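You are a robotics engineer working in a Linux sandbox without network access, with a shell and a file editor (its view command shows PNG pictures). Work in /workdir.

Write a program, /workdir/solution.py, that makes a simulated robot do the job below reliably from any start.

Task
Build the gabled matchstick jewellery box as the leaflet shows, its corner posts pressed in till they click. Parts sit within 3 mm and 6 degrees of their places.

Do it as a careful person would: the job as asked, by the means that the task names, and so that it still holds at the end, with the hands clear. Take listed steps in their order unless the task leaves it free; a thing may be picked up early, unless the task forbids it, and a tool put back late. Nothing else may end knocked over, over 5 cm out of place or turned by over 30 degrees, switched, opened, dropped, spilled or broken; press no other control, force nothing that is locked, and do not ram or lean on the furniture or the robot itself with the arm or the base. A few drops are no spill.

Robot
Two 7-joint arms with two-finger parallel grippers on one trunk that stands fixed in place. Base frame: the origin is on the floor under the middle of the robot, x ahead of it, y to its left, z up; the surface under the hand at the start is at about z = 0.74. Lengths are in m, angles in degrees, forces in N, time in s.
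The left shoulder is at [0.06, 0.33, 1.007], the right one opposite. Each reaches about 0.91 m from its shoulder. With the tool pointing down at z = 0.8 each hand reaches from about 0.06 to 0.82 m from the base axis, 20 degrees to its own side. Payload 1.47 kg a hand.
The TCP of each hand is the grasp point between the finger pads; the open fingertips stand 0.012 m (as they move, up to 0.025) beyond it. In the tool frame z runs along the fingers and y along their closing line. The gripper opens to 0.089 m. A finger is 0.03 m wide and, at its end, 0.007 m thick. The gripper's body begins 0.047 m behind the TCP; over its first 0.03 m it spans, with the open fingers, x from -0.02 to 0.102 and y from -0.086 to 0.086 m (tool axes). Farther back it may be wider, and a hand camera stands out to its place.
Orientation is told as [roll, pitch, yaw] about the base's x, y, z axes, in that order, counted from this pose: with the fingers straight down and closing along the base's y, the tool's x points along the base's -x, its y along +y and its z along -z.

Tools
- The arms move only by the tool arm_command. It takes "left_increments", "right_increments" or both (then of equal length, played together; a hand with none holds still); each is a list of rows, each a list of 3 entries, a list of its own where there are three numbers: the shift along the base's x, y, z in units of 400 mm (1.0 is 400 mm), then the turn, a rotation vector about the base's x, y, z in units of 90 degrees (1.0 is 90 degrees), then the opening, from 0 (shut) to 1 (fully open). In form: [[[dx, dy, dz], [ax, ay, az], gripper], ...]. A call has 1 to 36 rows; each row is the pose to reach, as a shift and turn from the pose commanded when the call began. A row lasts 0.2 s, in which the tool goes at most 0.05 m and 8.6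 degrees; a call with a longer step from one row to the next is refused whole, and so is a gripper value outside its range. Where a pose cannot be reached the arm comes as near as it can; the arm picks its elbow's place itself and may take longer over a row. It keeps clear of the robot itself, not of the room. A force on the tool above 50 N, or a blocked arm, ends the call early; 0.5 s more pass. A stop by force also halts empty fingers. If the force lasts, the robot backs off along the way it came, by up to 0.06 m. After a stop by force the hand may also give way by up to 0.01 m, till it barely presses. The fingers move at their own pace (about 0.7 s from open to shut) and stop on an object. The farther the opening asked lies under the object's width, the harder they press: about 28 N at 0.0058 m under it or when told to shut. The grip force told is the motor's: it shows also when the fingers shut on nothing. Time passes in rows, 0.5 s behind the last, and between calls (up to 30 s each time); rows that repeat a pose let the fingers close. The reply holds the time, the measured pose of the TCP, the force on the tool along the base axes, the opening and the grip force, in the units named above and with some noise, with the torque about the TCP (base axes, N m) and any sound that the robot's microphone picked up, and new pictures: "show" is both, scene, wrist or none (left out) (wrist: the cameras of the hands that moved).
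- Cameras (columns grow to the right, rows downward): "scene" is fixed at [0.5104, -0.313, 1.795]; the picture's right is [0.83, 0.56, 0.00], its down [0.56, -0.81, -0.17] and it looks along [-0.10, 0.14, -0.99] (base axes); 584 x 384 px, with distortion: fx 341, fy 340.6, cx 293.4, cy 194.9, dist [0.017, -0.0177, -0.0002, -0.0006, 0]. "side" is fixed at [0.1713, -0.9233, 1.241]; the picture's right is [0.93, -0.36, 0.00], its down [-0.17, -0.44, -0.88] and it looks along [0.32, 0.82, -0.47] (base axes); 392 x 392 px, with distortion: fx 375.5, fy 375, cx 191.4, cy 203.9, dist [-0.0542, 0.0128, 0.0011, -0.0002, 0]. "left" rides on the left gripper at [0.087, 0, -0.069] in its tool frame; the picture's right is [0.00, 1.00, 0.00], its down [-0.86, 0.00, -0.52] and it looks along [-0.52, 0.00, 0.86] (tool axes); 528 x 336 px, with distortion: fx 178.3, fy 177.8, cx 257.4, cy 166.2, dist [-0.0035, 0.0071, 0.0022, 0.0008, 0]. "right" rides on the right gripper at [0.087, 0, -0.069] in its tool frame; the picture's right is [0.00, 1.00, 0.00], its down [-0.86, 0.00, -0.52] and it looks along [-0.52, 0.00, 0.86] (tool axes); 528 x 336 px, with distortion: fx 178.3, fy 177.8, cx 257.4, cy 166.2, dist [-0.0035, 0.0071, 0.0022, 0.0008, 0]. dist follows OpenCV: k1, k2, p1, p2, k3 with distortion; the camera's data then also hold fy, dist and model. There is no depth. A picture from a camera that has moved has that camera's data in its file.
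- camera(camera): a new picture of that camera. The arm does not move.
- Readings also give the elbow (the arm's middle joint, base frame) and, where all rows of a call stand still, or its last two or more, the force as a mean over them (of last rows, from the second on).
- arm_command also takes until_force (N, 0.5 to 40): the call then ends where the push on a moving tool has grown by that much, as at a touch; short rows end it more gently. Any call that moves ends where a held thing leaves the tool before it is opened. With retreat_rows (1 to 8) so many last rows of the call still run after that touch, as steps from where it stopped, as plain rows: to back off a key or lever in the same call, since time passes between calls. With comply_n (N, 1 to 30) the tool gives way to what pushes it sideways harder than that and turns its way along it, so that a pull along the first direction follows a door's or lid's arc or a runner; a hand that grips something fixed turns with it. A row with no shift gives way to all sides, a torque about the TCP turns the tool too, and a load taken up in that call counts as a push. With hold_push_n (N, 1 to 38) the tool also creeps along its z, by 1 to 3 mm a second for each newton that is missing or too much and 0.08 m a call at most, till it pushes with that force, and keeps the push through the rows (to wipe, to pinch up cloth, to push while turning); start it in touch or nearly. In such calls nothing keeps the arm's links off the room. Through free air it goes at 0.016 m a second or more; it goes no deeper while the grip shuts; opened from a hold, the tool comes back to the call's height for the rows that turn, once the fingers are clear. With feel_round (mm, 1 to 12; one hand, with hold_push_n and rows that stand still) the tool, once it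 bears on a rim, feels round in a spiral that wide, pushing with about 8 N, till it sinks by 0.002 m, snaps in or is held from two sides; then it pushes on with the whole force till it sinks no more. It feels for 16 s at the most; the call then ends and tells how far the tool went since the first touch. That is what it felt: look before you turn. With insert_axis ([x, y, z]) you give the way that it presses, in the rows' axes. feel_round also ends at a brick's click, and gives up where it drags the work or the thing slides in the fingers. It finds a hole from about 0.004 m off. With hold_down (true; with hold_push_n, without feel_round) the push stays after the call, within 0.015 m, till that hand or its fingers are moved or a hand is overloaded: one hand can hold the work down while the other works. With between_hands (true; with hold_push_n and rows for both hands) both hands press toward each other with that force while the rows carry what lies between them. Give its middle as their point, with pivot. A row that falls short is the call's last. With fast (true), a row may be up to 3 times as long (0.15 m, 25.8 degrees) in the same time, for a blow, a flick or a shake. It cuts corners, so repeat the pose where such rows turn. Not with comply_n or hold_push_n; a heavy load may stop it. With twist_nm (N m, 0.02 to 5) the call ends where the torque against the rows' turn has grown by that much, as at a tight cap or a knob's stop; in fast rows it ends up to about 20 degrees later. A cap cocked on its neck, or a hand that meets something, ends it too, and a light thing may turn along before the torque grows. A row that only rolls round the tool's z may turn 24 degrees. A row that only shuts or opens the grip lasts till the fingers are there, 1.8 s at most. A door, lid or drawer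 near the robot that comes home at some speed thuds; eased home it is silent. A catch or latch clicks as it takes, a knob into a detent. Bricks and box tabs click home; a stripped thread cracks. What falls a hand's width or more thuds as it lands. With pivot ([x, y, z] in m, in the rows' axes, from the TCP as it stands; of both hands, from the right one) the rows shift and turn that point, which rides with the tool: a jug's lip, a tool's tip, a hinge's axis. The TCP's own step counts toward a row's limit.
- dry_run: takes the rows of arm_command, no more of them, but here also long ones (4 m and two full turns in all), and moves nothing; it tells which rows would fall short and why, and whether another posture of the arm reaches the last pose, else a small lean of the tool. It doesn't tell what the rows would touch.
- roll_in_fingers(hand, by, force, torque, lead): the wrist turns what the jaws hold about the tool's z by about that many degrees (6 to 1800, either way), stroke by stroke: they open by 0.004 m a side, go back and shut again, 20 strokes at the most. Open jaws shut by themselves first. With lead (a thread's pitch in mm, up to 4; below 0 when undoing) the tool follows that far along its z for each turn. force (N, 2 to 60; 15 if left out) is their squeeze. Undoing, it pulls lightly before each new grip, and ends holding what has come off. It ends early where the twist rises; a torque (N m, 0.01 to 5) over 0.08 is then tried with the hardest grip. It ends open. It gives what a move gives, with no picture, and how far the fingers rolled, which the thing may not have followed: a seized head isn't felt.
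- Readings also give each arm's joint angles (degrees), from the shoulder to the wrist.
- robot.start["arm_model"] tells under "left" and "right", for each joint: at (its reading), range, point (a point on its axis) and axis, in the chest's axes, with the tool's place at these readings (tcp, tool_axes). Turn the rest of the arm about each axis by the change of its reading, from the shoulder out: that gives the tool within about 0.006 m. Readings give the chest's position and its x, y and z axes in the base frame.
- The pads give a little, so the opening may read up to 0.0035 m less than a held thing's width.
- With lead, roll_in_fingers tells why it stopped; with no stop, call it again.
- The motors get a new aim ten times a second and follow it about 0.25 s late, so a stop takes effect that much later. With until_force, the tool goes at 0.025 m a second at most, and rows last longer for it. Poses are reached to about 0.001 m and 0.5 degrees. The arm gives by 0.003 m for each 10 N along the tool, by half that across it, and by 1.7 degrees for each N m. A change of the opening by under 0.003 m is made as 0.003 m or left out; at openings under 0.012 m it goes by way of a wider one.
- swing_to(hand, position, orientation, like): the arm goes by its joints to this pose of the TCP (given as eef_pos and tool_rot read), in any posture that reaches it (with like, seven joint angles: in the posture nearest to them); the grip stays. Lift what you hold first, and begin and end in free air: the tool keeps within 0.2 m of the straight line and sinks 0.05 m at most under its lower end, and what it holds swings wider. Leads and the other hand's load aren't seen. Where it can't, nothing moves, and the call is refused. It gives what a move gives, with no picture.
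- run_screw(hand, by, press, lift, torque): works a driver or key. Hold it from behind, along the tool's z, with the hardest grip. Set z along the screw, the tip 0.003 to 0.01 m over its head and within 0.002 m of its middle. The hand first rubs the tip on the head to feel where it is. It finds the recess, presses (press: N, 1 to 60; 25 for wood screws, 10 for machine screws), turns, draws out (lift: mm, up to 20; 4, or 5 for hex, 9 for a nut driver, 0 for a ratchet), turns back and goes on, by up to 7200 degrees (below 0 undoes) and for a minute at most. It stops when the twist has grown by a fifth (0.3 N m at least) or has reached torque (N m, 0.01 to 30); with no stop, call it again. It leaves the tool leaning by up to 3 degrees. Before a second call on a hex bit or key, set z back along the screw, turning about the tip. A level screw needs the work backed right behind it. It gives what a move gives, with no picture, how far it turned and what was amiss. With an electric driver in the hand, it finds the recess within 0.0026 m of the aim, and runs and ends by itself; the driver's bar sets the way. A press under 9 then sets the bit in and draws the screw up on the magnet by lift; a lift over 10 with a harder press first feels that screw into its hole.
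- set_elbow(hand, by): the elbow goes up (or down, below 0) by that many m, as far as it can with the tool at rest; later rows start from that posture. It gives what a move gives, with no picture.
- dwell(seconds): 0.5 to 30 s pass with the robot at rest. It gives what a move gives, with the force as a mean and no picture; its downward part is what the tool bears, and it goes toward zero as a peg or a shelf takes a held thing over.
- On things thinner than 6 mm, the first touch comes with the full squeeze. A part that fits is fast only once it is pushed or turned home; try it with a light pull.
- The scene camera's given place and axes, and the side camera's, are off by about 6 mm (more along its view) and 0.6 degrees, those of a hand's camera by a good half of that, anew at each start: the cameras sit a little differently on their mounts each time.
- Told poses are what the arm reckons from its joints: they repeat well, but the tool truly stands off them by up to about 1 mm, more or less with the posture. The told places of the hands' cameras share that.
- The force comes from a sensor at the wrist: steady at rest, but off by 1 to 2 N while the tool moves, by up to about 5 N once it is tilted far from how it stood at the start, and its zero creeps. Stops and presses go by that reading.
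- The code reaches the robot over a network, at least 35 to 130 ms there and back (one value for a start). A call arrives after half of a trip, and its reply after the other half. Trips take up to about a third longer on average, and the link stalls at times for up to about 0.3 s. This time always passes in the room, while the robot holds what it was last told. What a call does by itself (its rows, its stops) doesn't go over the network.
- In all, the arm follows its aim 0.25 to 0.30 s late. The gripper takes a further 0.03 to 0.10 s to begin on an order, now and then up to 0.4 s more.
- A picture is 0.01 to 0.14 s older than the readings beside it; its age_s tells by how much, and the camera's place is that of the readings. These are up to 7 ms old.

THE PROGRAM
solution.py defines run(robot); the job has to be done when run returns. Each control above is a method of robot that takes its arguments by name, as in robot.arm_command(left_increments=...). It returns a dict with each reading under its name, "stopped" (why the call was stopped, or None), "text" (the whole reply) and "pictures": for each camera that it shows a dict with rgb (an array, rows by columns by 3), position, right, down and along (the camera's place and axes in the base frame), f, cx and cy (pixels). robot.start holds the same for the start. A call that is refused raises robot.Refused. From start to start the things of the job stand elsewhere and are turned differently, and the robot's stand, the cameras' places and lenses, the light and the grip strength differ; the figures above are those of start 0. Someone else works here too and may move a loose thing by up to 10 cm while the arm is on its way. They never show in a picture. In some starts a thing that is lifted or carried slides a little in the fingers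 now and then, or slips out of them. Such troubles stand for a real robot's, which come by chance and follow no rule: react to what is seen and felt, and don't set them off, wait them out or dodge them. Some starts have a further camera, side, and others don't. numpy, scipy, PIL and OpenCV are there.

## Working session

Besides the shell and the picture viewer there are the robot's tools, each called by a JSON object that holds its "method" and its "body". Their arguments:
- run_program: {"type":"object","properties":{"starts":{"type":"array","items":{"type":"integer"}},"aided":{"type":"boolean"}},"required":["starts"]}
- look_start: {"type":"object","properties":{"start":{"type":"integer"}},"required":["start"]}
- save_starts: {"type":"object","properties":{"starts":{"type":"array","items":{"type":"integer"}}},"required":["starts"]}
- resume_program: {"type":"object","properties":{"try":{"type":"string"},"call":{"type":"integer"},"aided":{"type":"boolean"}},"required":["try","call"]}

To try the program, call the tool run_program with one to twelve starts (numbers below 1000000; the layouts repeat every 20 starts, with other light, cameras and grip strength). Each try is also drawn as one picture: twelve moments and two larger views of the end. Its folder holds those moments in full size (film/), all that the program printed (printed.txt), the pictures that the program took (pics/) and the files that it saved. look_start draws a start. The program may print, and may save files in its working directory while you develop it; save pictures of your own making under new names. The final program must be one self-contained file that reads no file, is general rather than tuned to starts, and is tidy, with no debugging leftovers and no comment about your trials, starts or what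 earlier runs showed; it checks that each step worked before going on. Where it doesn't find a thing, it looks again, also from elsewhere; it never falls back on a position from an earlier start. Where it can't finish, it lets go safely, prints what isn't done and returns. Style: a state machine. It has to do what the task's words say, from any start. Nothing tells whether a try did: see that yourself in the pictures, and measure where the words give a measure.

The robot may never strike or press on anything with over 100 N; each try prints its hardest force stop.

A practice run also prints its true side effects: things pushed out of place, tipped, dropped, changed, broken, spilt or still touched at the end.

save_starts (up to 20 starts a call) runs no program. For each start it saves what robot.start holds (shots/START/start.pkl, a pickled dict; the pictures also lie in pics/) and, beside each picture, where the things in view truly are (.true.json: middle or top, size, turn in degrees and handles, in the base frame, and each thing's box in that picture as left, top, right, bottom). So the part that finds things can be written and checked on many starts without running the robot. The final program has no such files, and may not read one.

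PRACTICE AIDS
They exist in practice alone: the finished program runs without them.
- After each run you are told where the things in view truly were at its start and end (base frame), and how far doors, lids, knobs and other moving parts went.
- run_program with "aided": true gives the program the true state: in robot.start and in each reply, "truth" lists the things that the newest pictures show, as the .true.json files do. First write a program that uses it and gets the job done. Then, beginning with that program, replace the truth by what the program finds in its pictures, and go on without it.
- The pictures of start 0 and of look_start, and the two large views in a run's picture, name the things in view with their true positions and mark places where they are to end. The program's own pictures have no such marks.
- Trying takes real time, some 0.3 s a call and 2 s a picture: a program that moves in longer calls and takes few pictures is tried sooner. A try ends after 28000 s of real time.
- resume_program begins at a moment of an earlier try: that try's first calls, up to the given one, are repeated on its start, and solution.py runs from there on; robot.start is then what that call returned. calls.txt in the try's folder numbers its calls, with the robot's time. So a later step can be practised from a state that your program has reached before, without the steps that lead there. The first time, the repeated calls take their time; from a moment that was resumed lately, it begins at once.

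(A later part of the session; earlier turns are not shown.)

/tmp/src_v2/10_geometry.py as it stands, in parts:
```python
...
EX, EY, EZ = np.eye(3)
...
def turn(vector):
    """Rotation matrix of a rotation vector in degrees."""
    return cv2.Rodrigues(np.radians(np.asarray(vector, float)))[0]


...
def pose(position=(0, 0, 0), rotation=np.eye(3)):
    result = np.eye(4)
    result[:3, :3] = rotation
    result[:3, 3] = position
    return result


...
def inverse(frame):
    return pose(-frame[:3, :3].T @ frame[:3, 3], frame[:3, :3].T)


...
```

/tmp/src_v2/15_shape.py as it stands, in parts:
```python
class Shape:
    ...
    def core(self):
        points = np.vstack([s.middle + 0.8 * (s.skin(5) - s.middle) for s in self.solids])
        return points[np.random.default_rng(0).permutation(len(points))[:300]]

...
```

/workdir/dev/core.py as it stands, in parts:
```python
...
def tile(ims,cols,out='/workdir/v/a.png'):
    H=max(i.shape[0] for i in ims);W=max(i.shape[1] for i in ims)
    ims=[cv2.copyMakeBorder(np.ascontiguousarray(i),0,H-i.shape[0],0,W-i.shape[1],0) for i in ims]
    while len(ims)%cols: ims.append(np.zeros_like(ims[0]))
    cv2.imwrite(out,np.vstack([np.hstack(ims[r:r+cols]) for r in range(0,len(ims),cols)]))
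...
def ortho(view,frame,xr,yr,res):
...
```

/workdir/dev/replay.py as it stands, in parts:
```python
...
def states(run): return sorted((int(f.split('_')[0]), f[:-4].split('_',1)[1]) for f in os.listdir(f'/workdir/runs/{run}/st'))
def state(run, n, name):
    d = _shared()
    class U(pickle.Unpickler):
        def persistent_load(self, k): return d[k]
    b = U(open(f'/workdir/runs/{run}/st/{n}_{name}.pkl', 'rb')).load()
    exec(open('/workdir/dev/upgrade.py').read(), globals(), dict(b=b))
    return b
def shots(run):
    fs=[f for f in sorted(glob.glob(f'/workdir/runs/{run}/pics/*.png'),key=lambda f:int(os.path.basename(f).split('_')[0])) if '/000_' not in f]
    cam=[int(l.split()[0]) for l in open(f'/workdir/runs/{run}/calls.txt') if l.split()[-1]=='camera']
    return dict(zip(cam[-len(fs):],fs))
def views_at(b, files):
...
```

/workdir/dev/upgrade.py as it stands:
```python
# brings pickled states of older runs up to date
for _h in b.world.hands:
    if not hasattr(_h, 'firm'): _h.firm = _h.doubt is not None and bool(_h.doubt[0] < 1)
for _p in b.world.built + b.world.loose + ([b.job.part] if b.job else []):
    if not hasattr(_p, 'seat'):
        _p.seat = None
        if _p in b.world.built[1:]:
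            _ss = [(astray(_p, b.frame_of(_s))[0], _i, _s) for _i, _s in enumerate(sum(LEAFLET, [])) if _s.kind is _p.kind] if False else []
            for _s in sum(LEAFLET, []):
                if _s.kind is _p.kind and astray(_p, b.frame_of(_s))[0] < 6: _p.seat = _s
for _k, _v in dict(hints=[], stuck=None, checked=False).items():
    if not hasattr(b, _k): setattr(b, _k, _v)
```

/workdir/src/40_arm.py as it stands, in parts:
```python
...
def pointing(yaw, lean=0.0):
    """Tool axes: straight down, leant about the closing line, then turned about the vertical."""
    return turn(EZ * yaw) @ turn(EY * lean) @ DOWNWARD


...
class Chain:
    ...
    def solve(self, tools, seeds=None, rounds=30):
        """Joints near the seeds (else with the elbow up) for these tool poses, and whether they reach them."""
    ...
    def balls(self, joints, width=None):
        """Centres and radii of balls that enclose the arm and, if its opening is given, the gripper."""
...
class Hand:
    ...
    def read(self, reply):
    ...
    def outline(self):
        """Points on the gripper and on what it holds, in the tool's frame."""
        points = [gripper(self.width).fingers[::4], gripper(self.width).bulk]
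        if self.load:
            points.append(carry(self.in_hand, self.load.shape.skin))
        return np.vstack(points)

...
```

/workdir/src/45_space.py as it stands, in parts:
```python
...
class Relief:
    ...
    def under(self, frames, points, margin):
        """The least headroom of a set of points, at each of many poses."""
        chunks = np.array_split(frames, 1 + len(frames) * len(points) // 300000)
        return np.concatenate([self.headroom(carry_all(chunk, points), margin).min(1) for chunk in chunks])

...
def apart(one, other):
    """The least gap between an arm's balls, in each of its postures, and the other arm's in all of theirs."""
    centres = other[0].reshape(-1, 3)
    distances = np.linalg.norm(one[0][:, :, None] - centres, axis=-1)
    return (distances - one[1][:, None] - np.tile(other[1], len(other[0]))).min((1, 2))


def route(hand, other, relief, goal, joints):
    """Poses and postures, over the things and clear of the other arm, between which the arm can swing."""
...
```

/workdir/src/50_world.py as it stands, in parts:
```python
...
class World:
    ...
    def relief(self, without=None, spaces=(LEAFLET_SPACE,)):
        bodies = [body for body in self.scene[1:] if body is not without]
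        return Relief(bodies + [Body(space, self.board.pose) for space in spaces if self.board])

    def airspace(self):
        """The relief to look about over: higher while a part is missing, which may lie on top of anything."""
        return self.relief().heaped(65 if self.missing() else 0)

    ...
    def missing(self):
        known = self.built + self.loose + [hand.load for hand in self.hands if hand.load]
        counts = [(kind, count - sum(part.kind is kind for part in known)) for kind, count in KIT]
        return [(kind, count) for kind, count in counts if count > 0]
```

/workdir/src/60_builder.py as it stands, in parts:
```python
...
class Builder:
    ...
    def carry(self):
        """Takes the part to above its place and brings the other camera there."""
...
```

{"method": "run_program", "body": {"starts": [1,2,13,15], "aided": true}}

```text
start 1: the program ran to its end; ended at 1248 s after 832 calls; force stops 0; side effects: none; picture: runs/020_start1/film.png
truly, at the start (base frame, m): ring cushion middle [0.491, -0.068, 0.763], turned -80.0 degrees; earring dish middle [0.505, -0.145, 0.763], turned -108.0 degrees; earring dish middle [0.482, -0.227, 0.763], turned -90.0 degrees; long wall middle [0.727, 0.345, 0.788], turned -90.0 degrees; long wall middle [0.68, 0.345, 0.788], turned -90.0 degrees; end wall middle [0.633, 0.4, 0.788], turned -90.0 degrees; end wall middle [0.633, 0.29, 0.788], turned -90.0 degrees; lid board middle [0.512, 0.075, 0.769], turned -90.0 degrees; gable end middle [0.532, 0.35, 0.778], turned -90.0 degrees; gable end middle [0.584, 0.35, 0.778], turned 90.0 degrees; roof panel middle [0.587, -0.15, 0.762], turned -90.0 degrees; roof panel middle [0.699, -0.15, 0.762], turned 90.0 degrees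; ridge middle [0.715, -0.296, 0.769], turned 37.0 degrees; finial middle [0.583, -0.365, 0.747], turned -177.0 degrees; finial middle [0.475, -0.292, 0.762], turned -83.0 degrees; corner post middle [0.473, 0.445, 0.794], turned -90.0 degrees
truly, at the end (base frame, m): ring cushion middle [0.669, 0.075, 0.769], turned 89.0 degrees; earring dish middle [0.669, 0.028, 0.769], turned -90.0 degrees; earring dish middle [0.669, 0.122, 0.769], turned -90.0 degrees; long wall middle [0.712, 0.075, 0.804], turned 90.0 degrees; long wall middle [0.626, 0.075, 0.804], turned 90.0 degrees; end wall middle [0.67, 0.155, 0.804], turned -180.0 degrees; end wall middle [0.669, -0.004, 0.804], turned 180.0 degrees; lid board middle [0.669, 0.075, 0.857], turned -90.0 degrees; gable end middle [0.668, 0.149, 0.874], turned -180.0 degrees; gable end middle [0.669, 0.0, 0.874], turned 0.0 degrees; roof panel middle [0.632, 0.074, 0.877], turned -90.0 degrees; roof panel middle [0.706, 0.074, 0.877], turned 90.0 degrees; ridge middle [0.669, 0.073, 0.905], turned 90.0 degrees; finial middle [0.583, -0.365, 0.747], turned -177.0 degrees; finial middle [0.475, -0.292, 0.763], turned -83.0 degrees; corner post middle [0.712, 0.155, 0.8], turned -180.0 degrees
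Hitch: the end wall has left the fingers.
Hitch: the roof panel has left the fingers.
Hitch: the right hand found no way aside.
Hitch: the left hand found no way aside.
Hitch: the left hand found no way aside.
Hitch: the left hand found no way aside.
Hitch: the left hand found no way aside.
Hitch: the left hand found no way aside.
Hitch: the left hand found no way aside.
Hitch: the left hand found no way aside.
Hitch: the left hand found no way aside.
Not done: finial, finial
END #831 1938s hitches 10 left 2

start 2: the program ran to its end; ended at 1295 s after 882 calls; force stops 0; side effects: none; picture: runs/020_start2/film.png
truly, at the start (base frame, m): ring cushion middle [0.553, -0.179, 0.763], turned 38.0 degrees; earring dish middle [0.512, -0.258, 0.763], turned -112.0 degrees; earring dish middle [0.532, -0.327, 0.763], turned -90.0 degrees; long wall middle [0.777, 0.245, 0.788], turned -90.0 degrees; long wall middle [0.73, 0.245, 0.788], turned -90.0 degrees; end wall middle [0.683, 0.3, 0.788], turned -90.0 degrees; end wall middle [0.683, 0.19, 0.788], turned -90.0 degrees; lid board middle [0.562, -0.025, 0.769], turned -90.0 degrees; gable end middle [0.582, 0.25, 0.778], turned -90.0 degrees; gable end middle [0.634, 0.25, 0.778], turned 90.0 degrees; roof panel middle [0.637, -0.25, 0.762], turned -90.0 degrees; roof panel middle [0.749, -0.25, 0.762], turned 90.0 degrees; ridge middle [0.712, -0.393, 0.769], turned 0.0 degrees; finial middle [0.509, -0.369, 0.762], turned -46.0 degrees; finial middle [0.553, -0.374, 0.762], turned 42.0 degrees; corner post middle [0.523, 0.345, 0.794], turned -90.0 degrees
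truly, at the end (base frame, m): ring cushion middle [0.718, -0.024, 0.769], turned 90.0 degrees; earring dish middle [0.718, -0.072, 0.769], turned -90.0 degrees; earring dish middle [0.718, 0.022, 0.769], turned -90.0 degrees; long wall middle [0.676, -0.025, 0.804], turned -90.0 degrees; long wall middle [0.76, -0.025, 0.804], turned -90.0 degrees; end wall middle [0.718, -0.105, 0.804], turned -180.0 degrees; end wall middle [0.718, 0.055, 0.804], turned 0.0 degrees; lid board middle [0.718, -0.025, 0.857], turned -90.0 degrees; gable end middle [0.718, 0.049, 0.874], turned -180.0 degrees; gable end middle [0.718, -0.1, 0.874], turned 0.0 degrees; roof panel middle [0.681, -0.026, 0.877], turned -90.0 degrees; roof panel middle [0.756, -0.026, 0.877], turned 90.0 degrees; ridge middle [0.718, -0.027, 0.905], turned 90.0 degrees; finial middle [0.509, -0.369, 0.763], turned -46.0 degrees; finial middle [0.553, -0.374, 0.763], turned 42.0 degrees; corner post middle [0.675, 0.055, 0.8], turned -90.0 degrees
Hitch: the right hand found no way aside.
Hitch: the left hand found no way aside.
Hitch: the left hand found no way aside.
Hitch: the left hand found no way aside.
Hitch: the left hand found no way aside.
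Hitch: the left hand found no way aside.
Hitch: the left hand found no way aside.
Hitch: the left hand found no way aside.
Hitch: the left hand found no way aside.
Not done: finial, finial
END #882 2058s hitches 8 left 2

start 13: the program ran to its end; ended at 1281 s after 851 calls; force stops 0; side effects: none; picture: runs/020_start13/film.png
truly, at the start (base frame, m): ring cushion middle [0.46, -0.069, 0.763], turned 35.0 degrees; earring dish middle [0.482, -0.157, 0.763], turned -90.0 degrees; earring dish middle [0.46, -0.248, 0.763], turned 167.0 degrees; long wall middle [0.727, 0.345, 0.788], turned -90.0 degrees; long wall middle [0.68, 0.345, 0.788], turned -90.0 degrees; end wall middle [0.633, 0.4, 0.788], turned -90.0 degrees; end wall middle [0.633, 0.29, 0.788], turned -90.0 degrees; lid board middle [0.512, 0.075, 0.769], turned -90.0 degrees; gable end middle [0.532, 0.35, 0.778], turned -90.0 degrees; gable end middle [0.584, 0.35, 0.778], turned 90.0 degrees; roof panel middle [0.587, -0.15, 0.762], turned -90.0 degrees; roof panel middle [0.699, -0.15, 0.762], turned 90.0 degrees; ridge middle [0.716, -0.256, 0.769], turned -2.0 degrees; finial middle [0.599, -0.281, 0.762], turned 46.0 degrees; finial middle [0.567, -0.368, 0.747], turned -179.0 degrees; corner post middle [0.473, 0.445, 0.794], turned -90.0 degrees
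truly, at the end (base frame, m): ring cushion middle [0.669, 0.076, 0.769], turned -90.0 degrees; earring dish middle [0.669, 0.028, 0.769], turned -90.0 degrees; earring dish middle [0.669, 0.122, 0.769], turned 90.0 degrees; long wall middle [0.711, 0.075, 0.804], turned -90.0 degrees; long wall middle [0.626, 0.075, 0.804], turned 90.0 degrees; end wall middle [0.668, 0.156, 0.804], turned -180.0 degrees; end wall middle [0.669, -0.005, 0.804], turned 0.0 degrees; lid board middle [0.668, 0.075, 0.857], turned -90.0 degrees; gable end middle [0.668, 0.149, 0.874], turned -180.0 degrees; gable end middle [0.669, 0.001, 0.874], turned 0.0 degrees; roof panel middle [0.631, 0.075, 0.877], turned -90.0 degrees; roof panel middle [0.706, 0.075, 0.877], turned 90.0 degrees; ridge middle [0.668, 0.074, 0.905], turned 90.0 degrees; finial middle [0.599, -0.281, 0.763], turned 46.0 degrees; finial middle [0.567, -0.368, 0.747], turned -179.0 degrees; corner post middle [0.711, -0.005, 0.8], turned 180.0 degrees
Hitch: the cushion does not sit in its place.
Hitch: the right hand found no way aside.
Hitch: the left hand found no way aside.
Hitch: the left hand found no way aside.
Hitch: the left hand found no way aside.
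Hitch: the left hand found no way aside.
Hitch: the left hand found no way aside.
Hitch: the left hand found no way aside.
Hitch: the left hand found no way aside.
Hitch: the left hand found no way aside.
Not done: finial, finial
END #851 1991s hitches 9 left 2

start 15: the program ran to its end; ended at 1483 s after 966 calls; force stops 0; side effects: none; picture: runs/020_start15/film.png
truly, at the start (base frame, m): ring cushion middle [0.438, -0.477, 0.763], turned -102.0 degrees; earring dish middle [0.482, -0.307, 0.763], turned -90.0 degrees; earring dish middle [0.538, -0.437, 0.763], turned -113.0 degrees; long wall middle [0.727, 0.195, 0.788], turned -90.0 degrees; long wall middle [0.68, 0.195, 0.788], turned -90.0 degrees; end wall middle [0.633, 0.25, 0.788], turned -90.0 degrees; end wall middle [0.633, 0.14, 0.788], turned -90.0 degrees; lid board middle [0.512, -0.075, 0.769], turned -90.0 degrees; gable end middle [0.532, 0.2, 0.778], turned -90.0 degrees; gable end middle [0.584, 0.2, 0.778], turned 90.0 degrees; roof panel middle [0.589, -0.285, 0.762], turned 76.0 degrees; roof panel middle [0.717, -0.326, 0.762], turned 108.0 degrees; ridge middle [0.662, -0.443, 0.769], turned 0.0 degrees; finial middle [0.416, -0.25, 0.747], turned -23.0 degrees; finial middle [0.442, -0.419, 0.762], turned 0.0 degrees; corner post middle [0.473, 0.295, 0.794], turned -90.0 degrees
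truly, at the end (base frame, m): ring cushion middle [0.669, -0.075, 0.769], turned 91.0 degrees; earring dish middle [0.669, -0.028, 0.769], turned -90.0 degrees; earring dish middle [0.669, -0.122, 0.769], turned -89.0 degrees; long wall middle [0.711, -0.074, 0.804], turned -90.0 degrees; long wall middle [0.626, -0.076, 0.804], turned -90.0 degrees; end wall middle [0.668, 0.005, 0.804], turned -180.0 degrees; end wall middle [0.67, -0.154, 0.804], turned -180.0 degrees; lid board middle [0.668, -0.074, 0.857], turned -90.0 degrees; gable end middle [0.669, -0.148, 0.874], turned 0.0 degrees; gable end middle [0.668, 0.0, 0.874], turned -180.0 degrees; roof panel middle [0.705, -0.074, 0.877], turned 90.0 degrees; roof panel middle [0.631, -0.074, 0.877], turned -90.0 degrees; ridge middle [0.668, -0.074, 0.905], turned 90.0 degrees; finial middle [0.669, -0.132, 0.923], turned -68.0 degrees; finial middle [0.668, -0.016, 0.923], turned -42.0 degrees; corner post middle [0.627, -0.155, 0.8], turned -90.0 degrees
END #966 2375s hitches 0 left 0
```

```bash
cd /workdir; head -3 runs/020_start2/log.txt; tail -60 runs/020_start2/log.txt | cut -c1-220; grep -n "leant\|REFUSED\|out of reach" runs/020_*/log.txt | cut -c1-250
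```

```text
cwd /workdir/runs/020_start2
#0 0s survey 
#51 132s choose 
#785 1836s approach roof panel right cost 3.2 lean 0/35 w 24 open 40/40 at [ 637. -251.  762.] to [689. -26. 869.]
    pick roof panel share 0.92 col 0.92 off [-0.42 -0.42  0.02] [ 0.    0.   -0.14] shift [ 1.1   0.37 -0.14] true-seen [ 0.3  0.9 -0.2] tilt 0 069_pick.jpg
#793 1848s grasp 
#796 1856s carry 
#803 1868s align watchers 2
    measure share 0.91 n 576 slide [ 0.8  1.4 -1.1  0.1  0.3 -0.1] off [ 2.27 -0.71 37.44] [-0.06 -0.01  0.01] true-seen [ 0.1  1.1 -0.7] tilt 35 070_measure.jpg
    measure share 0.87 n 580 slide [ 1.3  1.4 -0.9 -0.2  0.2 -0.2] off [-0.    0.21 12.42] [-0.29  0.02 -0.09] true-seen [-0.3  0.5 -1.6] tilt 35 071_measure.jpg
#812 1883s insert 
    insert h 8.92 F [ 0.1  0.1 -0.3] M [-0.01 -0.02  0.  ] lat [ 0.3  -0.05]
    insert h 6.62 F [ 0.1 -0.3 -0.3] M [ 0.03 -0.03  0.03] lat [0.41 0.05]
    insert h 3.02 F [0.2 0.2 0. ] M [-0.02  0.02 -0.01] lat [0.42 0.35]
    insert h 1.07 F [-0.3  0.1  1.3] M [-0.01 -0.11 -0.01] lat [0.6  0.35]
#816 1896s release 
#818 1900s verify 
    verify roof panel share 0.90 col 0.00 off [-0.06  0.07  0.55] [-0.27 -0.36  0.16] shift [1.11 0.91 0.33] true-seen [-0.3  0.6 -1.7] tilt 35 072_verify.jpg
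#821 1904s choose 
#821 1907s approach ridge right cost 6.0 lean 20/20 w 7 open 23/23 at [ 712. -395.  768.] to [718. -27. 888.]
    pick ridge share 0.92 col 0.93 off [-0.14  0.37  0.03] [ 0.    0.   -0.06] shift [ 0.89 -0.01 -0.19] true-seen [-0.2  1.4  0.7] tilt 0 073_pick.jpg
#830 1925s grasp 
#833 1935s carry 
#840 1953s align watchers 2
    measure share 0.62 n 385 slide [ 0.6  0.9 -0.4 -0.3 -0.4 -0.2] off [ 0.    0.24 29.25] [-0.6  -0.62  0.05] true-seen [-0.5  0.6 -1.6] tilt 0 074_measure.jpg
    measure share 0.59 n 345 slide [ 0.7  0.9 -0.8 -0.2 -0.2 -0.1] off [-0.92 -0.41  9.04] [ 0.12 -0.04  0.01] true-seen [-0.7  1.1 -1.3] tilt 0 075_measure.jpg
#856 1980s insert 
    insert h 4.25 F [ 0.2 -0.1  0. ] M [0.03 0.03 0.02] lat [0.11 0.03]
    insert h 2.05 F [ 0.1  0.  -0.1] M [ 0.02 -0.01  0.02] lat [ 0.33 -0.06]
    insert h 1.33 F [0.3 0.1 2.8] M [-0.12  0.    0.04] lat [ 0.7 -0.3]
#859 1989s release 
#863 1998s verify 
    verify ridge share 0.68 col 0.00 off [ 0.02 -0.64  0.93] [-0.68 -0.53  0.  ] shift [-0.56 -0.22  0.57] true-seen [-0.6  0.4 -1.2] tilt 0 076_verify.jpg
#866 2002s choose 
#866 2002s inspect 
    HITCH the right hand found no way aside
#866 2004s recover 
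#868 2009s survey 
    HITCH the left hand found no way aside
#868 2012s recover 
#870 2016s survey 
    HITCH the left hand found no way aside
#870 2019s recover 
#872 2022s survey 
    HITCH the left hand found no way aside
#872 2025s recover 
#874 2029s survey 
    HITCH the left hand found no way aside
#874 2032s recover 
#876 2035s survey 
    HITCH the left hand found no way aside
#876 2038s recover 
#878 2042s survey 
    HITCH the left hand found no way aside
#878 2044s recover 
#880 2048s survey 
    HITCH the left hand found no way aside
#880 2051s recover 
#882 2055s survey 
#882 2055s give_up 
#882 2055s finish 
    HITCH the left hand found no way aside
END #882 2058s left ['finial', 'finial']
runs/020_start1/log.txt:276:      REFUSED swing_to it found no way there; nothing moved
```

View /workdir/runs/020_start2/film.png

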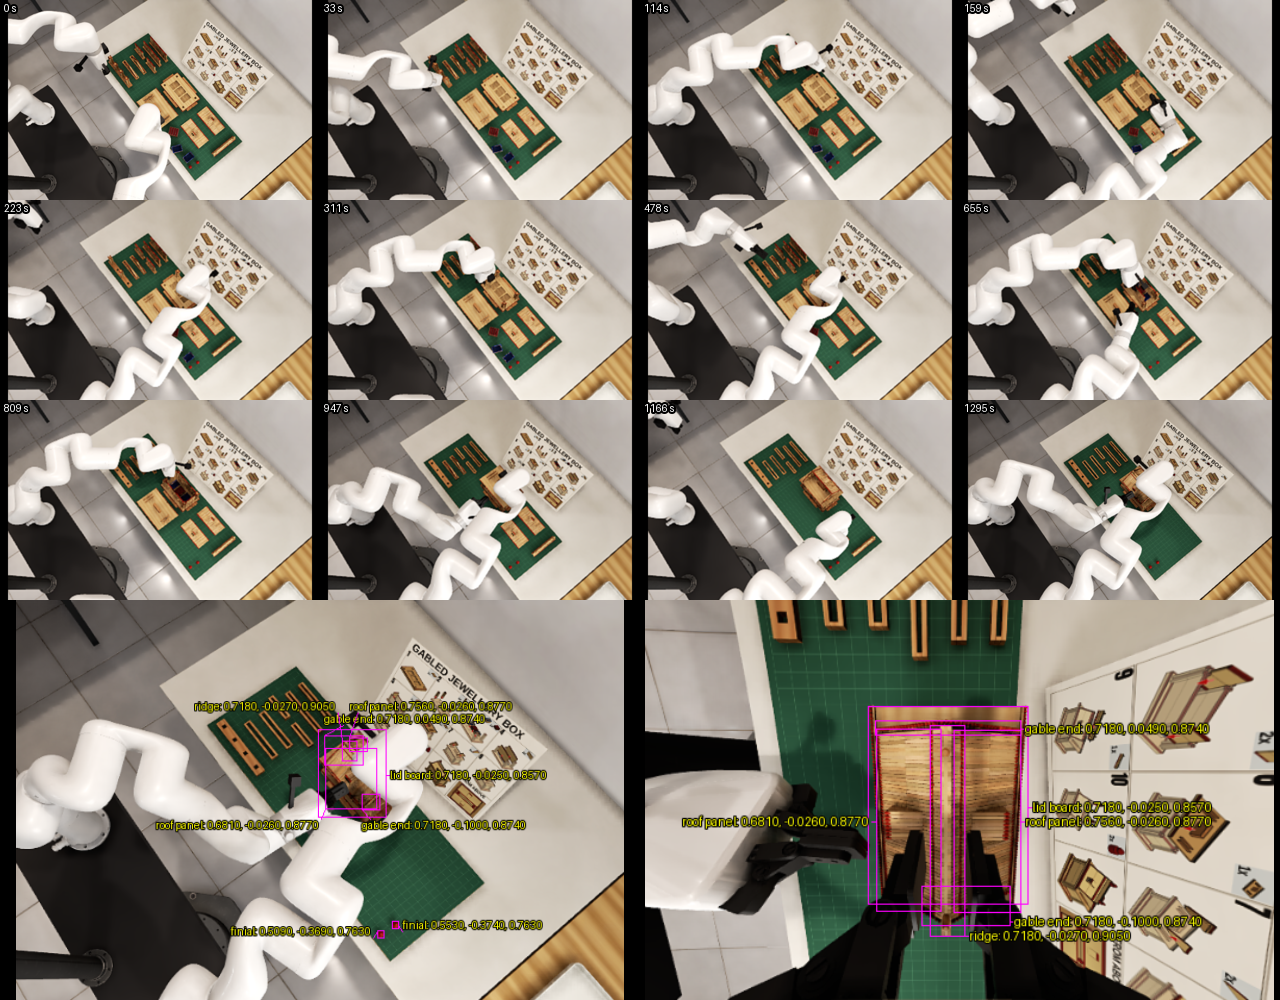

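```bash
cd /workdir && cat > /tmp/t1.py <<'EOF'
exec(open('/workdir/dev/replay.py').read())
for run in ('020_start2','020_start1','020_start13'):
    n=[n for n,s in states(run) if s=='inspect'][-1]
    b=state(run,n,'inspect'); w=b.world
    print(run,n,w.missing())
    for h in w.hands:
        other=w.other(h)
        spots = np.array([pose((x, h.side * 540, 1070), pointing(180 + h.side * 35)) for x in (300, 360)])
        q,ok=h.chain.solve(spots)
        print(h.name,h.tool[:3,3],h.tool[:3,2],h.joints,'apart',apart(h.chain.balls(h.joints,h.width),other.chain.balls(other.joints,other.width)))
        for name,rel in (('air',w.airspace()),('plain',w.relief())):
            print('  ',name,[route(h,other,rel,spots[k],q[k]) is not None for k in range(2)], rel.under(h.tool[None],h.outline(),12))
EOF
python /tmp/t1.py; for s in 1 13 15; do echo == $s; grep -n -A25 "HITCH the \(end\|roof\|cush\)" runs/020_start$s/log.txt | cut -c1-200 | head -70; done
```

```text
020_start2 866 [(<__main__.Kind object at 0x7f8033476d50>, 1)]
left [627.  -40.1 887.8] [ 1.   -0.07  0.03] [  46.5   37.3   -1.   112.7 -134.7   69.5 -157.2] apart [41.61]
   air [False, False] [-47.97]
   plain [True, True] [17.03]
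right [718.4 -31.8 955.2] [-0.    0.34 -0.94] [ 17.3  54.8   2.7  40.3  17.2  79.  -73.6] apart [41.61]
   air [False, False] [-52.5]
   plain [True, True] [12.5]
020_start1 815 [(<__main__.Kind object at 0x7f8033476d50>, 1)]
left [578.5  62.5 887.1] [ 1.   -0.07  0.03] [  41.6   24.8   -0.7  135.5 -141.6   75.8 -148.7] apart [40.09]
   air [False, False] [-48.58]
   plain [True, True] [16.42]
right [669.8  67.1 953.8] [-0.01  0.34 -0.94] [ 27.2  51.4   1.   46.9  18.   73.2 113.7] apart [40.09]
   air [False, False] [-52.59]
   plain [True, True] [12.41]
020_start13 835 [(<__main__.Kind object at 0x7f8033476d50>, 1)]
left [575.6  66.5 887.3] [ 1.   -0.07  0.03] [  41.    24.5   -0.1  136.5 -141.7   76.8 -148.6] apart [40.94]
   air [False, False] [-48.26]
   plain [True, True] [16.74]
right [669.3  68.1 954.2] [-0.01  0.35 -0.94] [ 26.6  51.4   2.2  47.1  17.4  73.1 -66. ] apart [40.94]
   air [False, False] [-53.23]
   plain [True, True] [11.77]
== 1
181:    HITCH the end wall has left the fingers
182-#446 1074s recover 
183-#450 1079s inspect 
184-#460 1095s choose 
185-#460 1127s approach end wall left cost 8.5 lean 9/57 w 74 open 85/92 at [708. 217. 761.] to [670.  -4. 767.] RELAY
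186-    pick end wall share 0.83 col 0.73 off [-0.34  0.24  0.86] [-1.81 -0.78  0.04] shift [ 0.82 -0.38  0.39] true-seen [-0.8 -1.2 -0.2] tilt 82 039_pick.jpg
187-#465 1155s grasp 
188-#468 1162s hand_over 
189-#480 1188s carry 
190-#487 1209s align watchers 2
191-    measure share 0.46 n 94 slide [-0.3  0.5 -1.3 -0.2  0.  -0.3] off [-0.13  1.27 90.77] [-0.05  0.49  0.05] true-seen [-1.   0.4 -0.1] tilt 180 040_measure.jpg
192-    measure share 0.45 n 90 slide [-0.1  0.4 -1.2 -0.1  0.1 -0.3] off [-0.27  0.71 77.92] [ 0.22 -0.12  0.01] true-seen [-0.8 -0.1 -0.3] tilt 180 041_measure.jpg
193-#503 1239s insert 
194-    insert h 74.02 F [-0.2 -0.4  0. ] M [ 0.05 -0.03  0.01] lat [ 0.1  -0.05]
195-    insert h 71.92 F [-0.2 -0.8  0.1] M [ 0.1  -0.02  0.02] lat [-0.01 -0.17]
196-    insert h 68.32 F [-0.1 -0.5  0. ] M [0.06 0.   0.01] lat [-0.02  0.03]
197-    insert h 4.22 F [-0.4 -0.6  0.1] M [ 0.09 -0.05  0.01] lat [-0.22  0.13]
198-    insert h 0.62 F [-0.3 -0.4 -0.1] M [ 0.05 -0.04  0.  ] lat [-0.33  0.01]
199-    insert h 0.22 F [-0.6 -1.1  2.6] M [0.08 0.08 0.03] lat [-0.15  0.23]
200-#509 1257s release 
201-#513 1267s verify 
202-    verify end wall share 0.72 col 0.00 off [-0.46 -0.57  0.  ] [-1.68  0.23 -0.07] shift [ 1.12  0.67 -0.51] true-seen [-0.6  1.2 -0.4] tilt 180 042_verify.jpg
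203-#516 1271s choose 
204-#516 1271s approach end wall left cost 0.2 lean 0/0 w 5 open 21/21 at [633. 401. 788.] to [670. 155. 767.]
205-    pick end wall share 0.54 col 0.96 off [ 0.16 -0.14  0.  ] [0.   0.   0.11] shift [0.75 0.01 0.89] true-seen [-0.4 -1.2 -0.3] tilt 0 043_pick.jpg
206-#525 1286s grasp 
--
273:    HITCH the roof panel has left the fingers
274-#682 1624s recover 
275-#686 1628s inspect 
276-      REFUSED swing_to it found no way there; nothing moved
277-#697 1649s choose 
278-#697 1650s approach roof panel left cost 8.2 lean 40/5 w 24 open 40/40 at [ 711. -154.  762.] to [700.  76. 869.]
279-    pick roof panel share 0.92 col 0.88 off [-0.15 -0.13  0.02] [ 0.   -0.    0.12] shift [ 0.28 -0.17  0.71] true-seen [-0.3 -0.3 -0.3] tilt 0 060_pick.jpg
280-#703 1665s grasp 
281-#706 1673s carry 
282-#710 1684s align watchers 2
283-    measure share 0.89 n 530 slide [ 0.7  0.2  0.3  0.1  0.1 -0.1] off [ 0.5  -0.53 33.98] [ 0.15 -0.02  0.1 ] true-seen [-0.1 -0.9 -0.1] tilt 35 061_measure.jpg
284-    measure share 0.85 n 461 slide [ 0.3  0.4  0.7  0.1  0.1 -0. ] off [ 0.09  0.11 11.62] [ 0.19 -0.04  0.11] true-seen [-0.8 -0.3  0.3] tilt 35 062_measure.jpg
285-#722 1702s insert 
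286-    insert h 7.72 F [0.2 0.1 0.1] M [-0.03  0.02 -0.01] lat [-0.01 -0.07]
287-    insert h 5.82 F [ 0.2 -0.1  0. ] M [0.   0.02 0.  ] lat [0.08 0.03]
288-    insert h 2.62 F [ 0.5 -0.2  0.2] M [0.02 0.07 0.  ] lat [ 0.07 -0.17]
289-    insert h -0.77 F [0.2 0.  0.7] M [-0.07  0.04 -0.02] lat [-0.14 -0.02]
290-    insert h -0.90 F [-1.3  0.6  4.2] M [-0.03  0.05 -0.02] lat [ 0.11 -0.08]
291-#727 1716s release 
292-#731 1726s verify 
293-    verify roof panel share 0.55 col 0.00 off [ 0.27  0.07 -0.47] [-0.45 -1.23  0.52] shift [ 0.5  -0.47  0.61] true-seen [-0.9 -1.3 -0.6] tilt 35 063_verify.jpg
294-#734 1730s choose 
295-#734 1730s approach roof panel right cost 3.2 lean 0/35 w 24 open 40/40 at [ 588. -149.  762.] to [639.  75. 869.]
296-    pick roof panel share 0.94 col 0.94 off [ 0.02 -0.33  0.01] [-0.   -0.   -0.06] shift [ 0.94  0.8  -0.37] true-seen [-0.6 -0.4 -0.2] tilt 0 064_pick.jpg
297-#743 1744s grasp 
298-#746 1752s carry 
== 13
141:    HITCH the cushion does not sit in its place
142-#363 892s recover 
143-#366 896s inspect 
144-#384 933s choose 
145-#384 933s choose 
146-#384 938s approach long wall left cost 0.4 lean 10/10 w 5 open 21/21 at [727. 345. 788.] to [711.  74. 767.]
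147-    pick long wall share 0.89 col 0.83 off [0.39 0.15 0.  ] [-0.    0.    0.06] shift [-0.18 -1.48  0.17] true-seen [-0.7  0.3 -0.3] tilt 0 030_pick.jpg
148-#389 956s grasp 
149-#392 966s carry 
150-#398 982s align watchers 2
151-    measure share 0.67 n 449 slide [ 0.1  0.7  0.3 -0.3 -0.1  0.1] off [-0.1  -2.18 88.52] [-0.08 -0.05 -0.03] true-seen [-0.8  1.   0.2] tilt 0 031_measure.jpg
152-    measure share 0.63 n 429 slide [ 0.2  1.1  0.2 -0.2 -0.   0.1] off [-0.01 -0.38 76.84] [-0.02 -0.01 -0.09] true-seen [-0.9  1.2  0.8] tilt 0 032_measure.jpg
153-#409 1003s insert 
154-    insert h 72.94 F [-0.2  0.   0. ] M [ 0.01 -0.04  0.01] lat [-0.11  0.3 ]
155-    insert h 70.94 F [ 0.  -0.3  0.1] M [0.05 0.   0.  ] lat [-0.02  0.3 ]
156-    insert h 67.74 F [ 0.   0.2 -0.1] M [-0.02 -0.02  0.  ] lat [0.17 0.2 ]
157-    insert h 4.64 F [ 0.  -0.1  0.3] M [ 0.03 -0.04  0.01] lat [-0.38  0.2 ]
158-    insert h 2.24 F [0.  0.  0.2] M [ 0.02 -0.01  0.  ] lat [-0.39  0.1 ]
159-    insert h -0.26 F [ 0.3 -0.2  2.2] M [-0.05 -0.06  0.  ] lat [-0.08 -0.21]
160-#415 1022s release 
161-#417 1027s verify 
162-    verify long wall share 0.87 col 0.00 off [ 0.94 -0.44 -1.12] [-0.09 -1.1   0.01] shift [-0.5  -2.32 -0.15] true-seen [-1.8  2.3  0.8] tilt 0 033_verify.jpg
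163-#420 1031s choose 
164-#420 1032s approach long wall left cost 0.5 lean 0/0 w 5 open 21/21 at [680. 345. 788.] to [627.  74. 767.]
165-    pick long wall share 0.96 col 0.84 off [0.64 0.01 0.  ] [ 0.   -0.   -0.04] shift [-0.1  -1.5   0.48] true-seen [-0.8  0.3 -0.3] tilt 0 034_pick.jpg
166-#427 1045s grasp 
== 15
```

```bash
cd /workdir && python - <<'EOF'
exec(open('/workdir/dev/core.py').read())
r='runs/020_start1/'
ims=[cv2.imread(r+f) for f in ('039_pick.jpg','040_measure.jpg','042_verify.jpg')]
tile([ims[0],ims[1][:,:600],ims[1][:,600:],ims[2][:,:600],ims[2][:,600:]],3)
EOF
sed -n 170,184p runs/020_start1/log.txt | cut -c1-220; sed -n 120,141p runs/020_start13/log.txt | cut -c1-220
```

```text
    insert h 0.55 F [ 0.2  0.1 -0.2] M [-0.02  0.03 -0.01] lat [-0.04 -0.12]
    insert h 0.05 F [-1.6  0.3  4.1] M [ 0.34  0.04 -0.05] lat [ 0.18 -0.53]
#429 1028s release 
#432 1037s verify 
    verify long wall share 0.91 col 0.00 off [ 0.58  0.09 -0.56] [-0.34 -0.59  0.09] shift [ 0.21 -0.15  0.54] true-seen [-1.7 -0.9  0.1] tilt 0 037_verify.jpg
#435 1041s choose 
#435 1045s approach end wall left cost 0.7 lean 10/10 w 5 open 21/21 at [633. 291. 788.] to [670.  -4. 767.]
    pick end wall share 0.75 col 0.96 off [ 0.25 -0.06  0.  ] [-0.   -0.   -0.52] shift [ 0.5  -0.01  0.66] true-seen [-0.7 -1.  -0.4] tilt 0 038_pick.jpg
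#441 1059s grasp 
#444 1069s carry 
      #446 swing_to stopped (left hand): the held thing left the tool; the commanded pose  []
    HITCH the end wall has left the fingers
#446 1074s recover 
#450 1079s inspect 
#460 1095s choose 
#312 769s verify 
    verify dish share 0.96 col 0.00 off [ 0.26 -0.08 -0.41] [ 0.93  0.44 -0.26] shift [-0.01 -1.44  0.19] true-seen [-0.8  1.4  0.6] tilt 0 024_verify.jpg
#315 772s choose 
#315 773s approach cushion left cost 4.7 lean 0/0 w 50 open 66/66 at [460. -70. 762.] to [670.  74. 757.]
    pick cushion share 0.84 col 0.90 off [-0.22  0.02  0.01] [ 0.  -0.   0.2] shift [-1.23 -1.38  0.52] true-seen [-0.   1.2  0.6] tilt 0 025_pick.jpg
#325 792s grasp 
#328 800s carry 
#335 821s align watchers 2
    measure share 0.58 n 90 slide [ 0.1  0.7 -0.3 -0.1  0.7 -0. ] off [ 0.08 -1.99 39.26] [-0.81  0.07  0.25] true-seen [-0.3  1.2  0.5] tilt 0 026_measure.jpg
    slid [-3.3   0.39  4.29 -0.01  9.02  0.13] 0.6379310344827587 True (np.float64(21.25), np.float64(0.4230769230769231)) 43.099999999999994
    measure share 0.52 n 46 slide [-0.   0.   0.1  0.1  0.6  0. ] off [-0.11  0.39  8.  ] [-8.9  -0.1  -0.05] true-seen [-0.   0.8  4.8] tilt 1 027_measure.jpg
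    measure share 0.54 n 58 slide [-0.1  0.7  0.5  0.1  1.9 -0.2] off [-0.38 -0.54 11.45] [-1.11 -0.18  0.13] true-seen [0.4 0.4 5.3] tilt 10 028_measure.jpg
#352 870s insert 
    insert h 8.03 F [-0.1  0.   0. ] M [ 0.   -0.01  0.  ] lat [ 0.22 -0.19]
    insert h 6.93 F [0.1 0.  0.1] M [-0.01  0.01  0.  ] lat [ 0.23 -0.39]
    insert h 3.43 F [-0.1 -0.1  0. ] M [ 0.01 -0.02 -0.01] lat [0.03 0.02]
    insert h -0.07 F [ 0.  -0.3  0.3] M [0.   0.01 0.01] lat [-0.06 -0.17]
    insert h -1.18 F [-0.4  0.2  2.9] M [-0.02  0.05  0.05] lat [ 0.44 -0.14]
#357 882s release 
#360 888s verify 
    verify cushion share 0.76 col 0.00 off [0.08 1.04 2.31] [5.45 0.51 0.36] shift [ 0.08 -0.81  0.4 ] true-seen [-0.   0.8 -1.5] tilt 0 029_verify.jpg
    HITCH the cushion does not sit in its place
```

View /workdir/v/a.png

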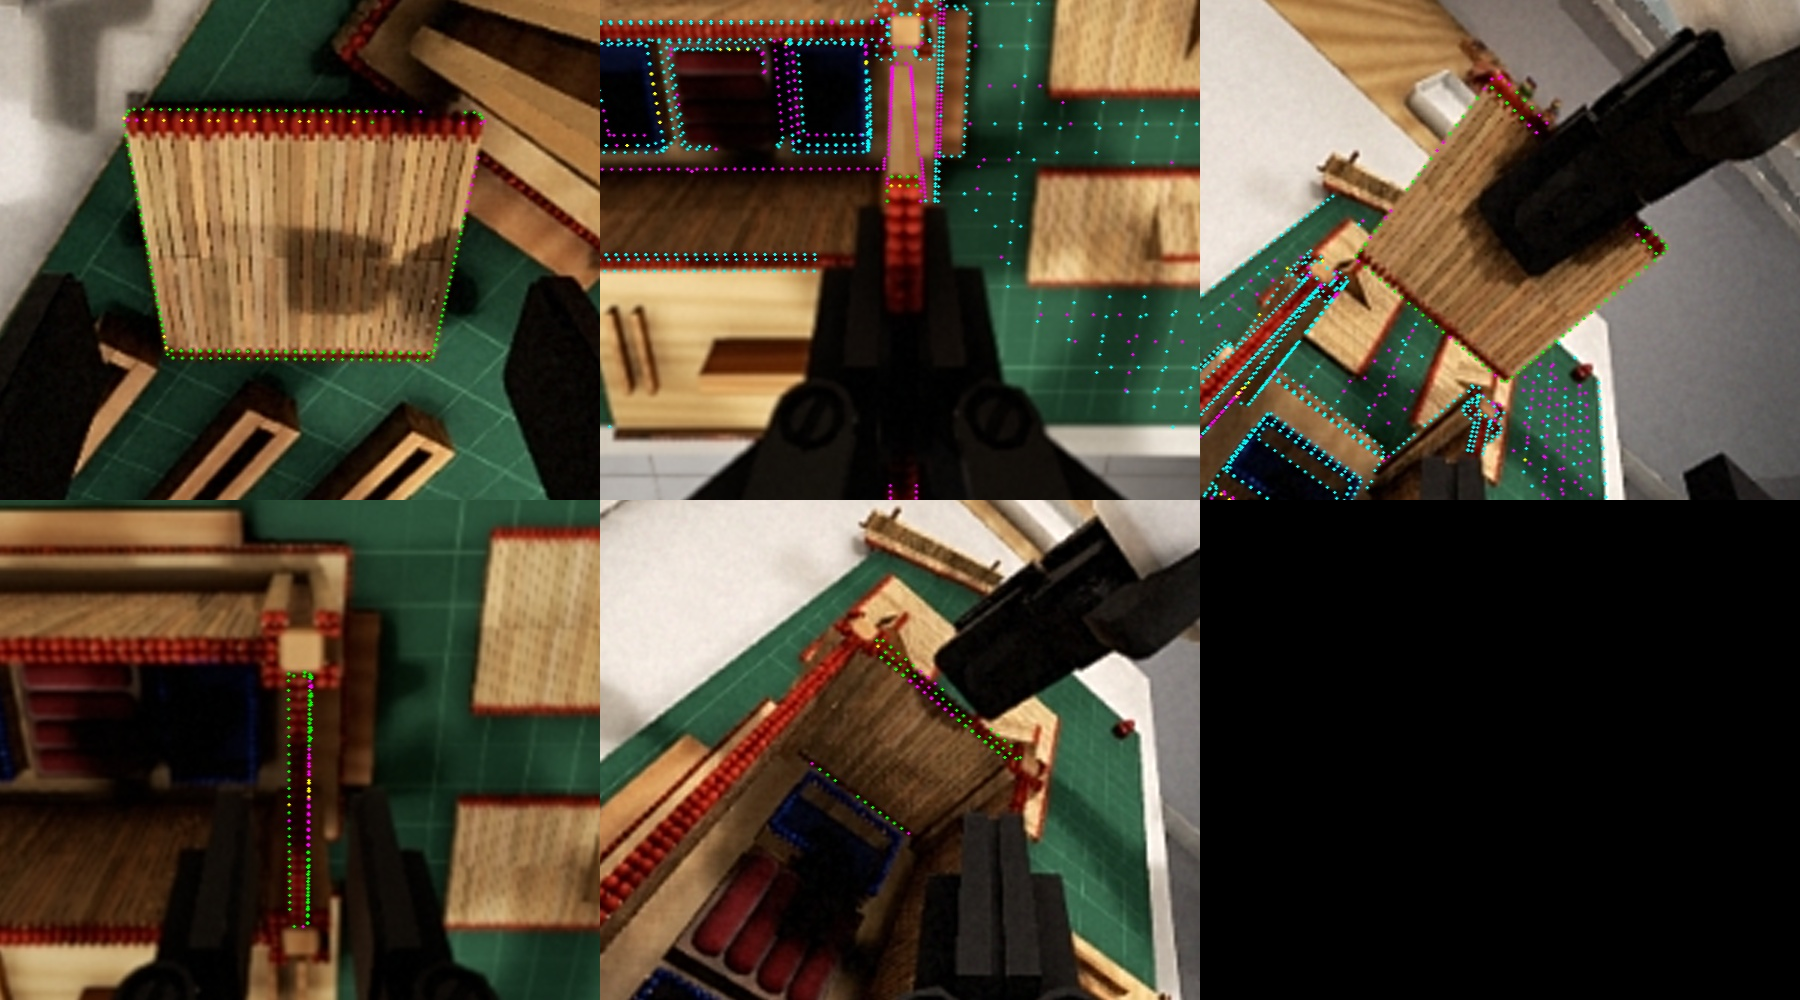

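```bash
cd /workdir && cat > /tmp/t2.py <<'EOF'
exec(open('/workdir/dev/replay.py').read())
ims=[]
for run in ('020_start1','020_start15','020_start2'):
    sh=shots(run)
    for n,s in states(run):
        if s!='insert': continue
        b=state(run,n,s)
        if 'wall' not in b.job.part.kind.name: continue
        part=b.job.part
        ks=[k for k in sorted(sh) if k<n][-2:]
        hs,vs=views_at(b,[sh[k] for k in ks])
        v=[v for h,v in zip(hs,vs) if h is not b.job.hand][0]
        h=[h for h in hs if h is not b.job.hand][0]
        v.pose=h.shift@v.pose
        side=np.sign(carry(inverse(part.pose),v.eye)[1])
        fr=part.pose@pose((0,2.5*side,0),turn(EX*90))
        ims.append(ortho(v,fr,(-42,42),(-8,84),0.25))
        print(run,n,part.kind.name)
tile(ims,4)
EOF
python /tmp/t2.py
```

```text
020_start1 386 long wall
020_start1 423 long wall
020_start1 503 end wall
020_start1 547 end wall
020_start15 381 long wall
020_start15 417 long wall
020_start15 457 end wall
020_start15 500 end wall
020_start2 407 long wall
020_start2 449 long wall
020_start2 457 long wall
020_start2 467 long wall
020_start2 502 end wall
020_start2 512 end wall
020_start2 522 end wall
020_start2 532 end wall
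020_start2 576 end wall
020_start2 586 end wall
020_start2 593 end wall
020_start2 601 end wall
```

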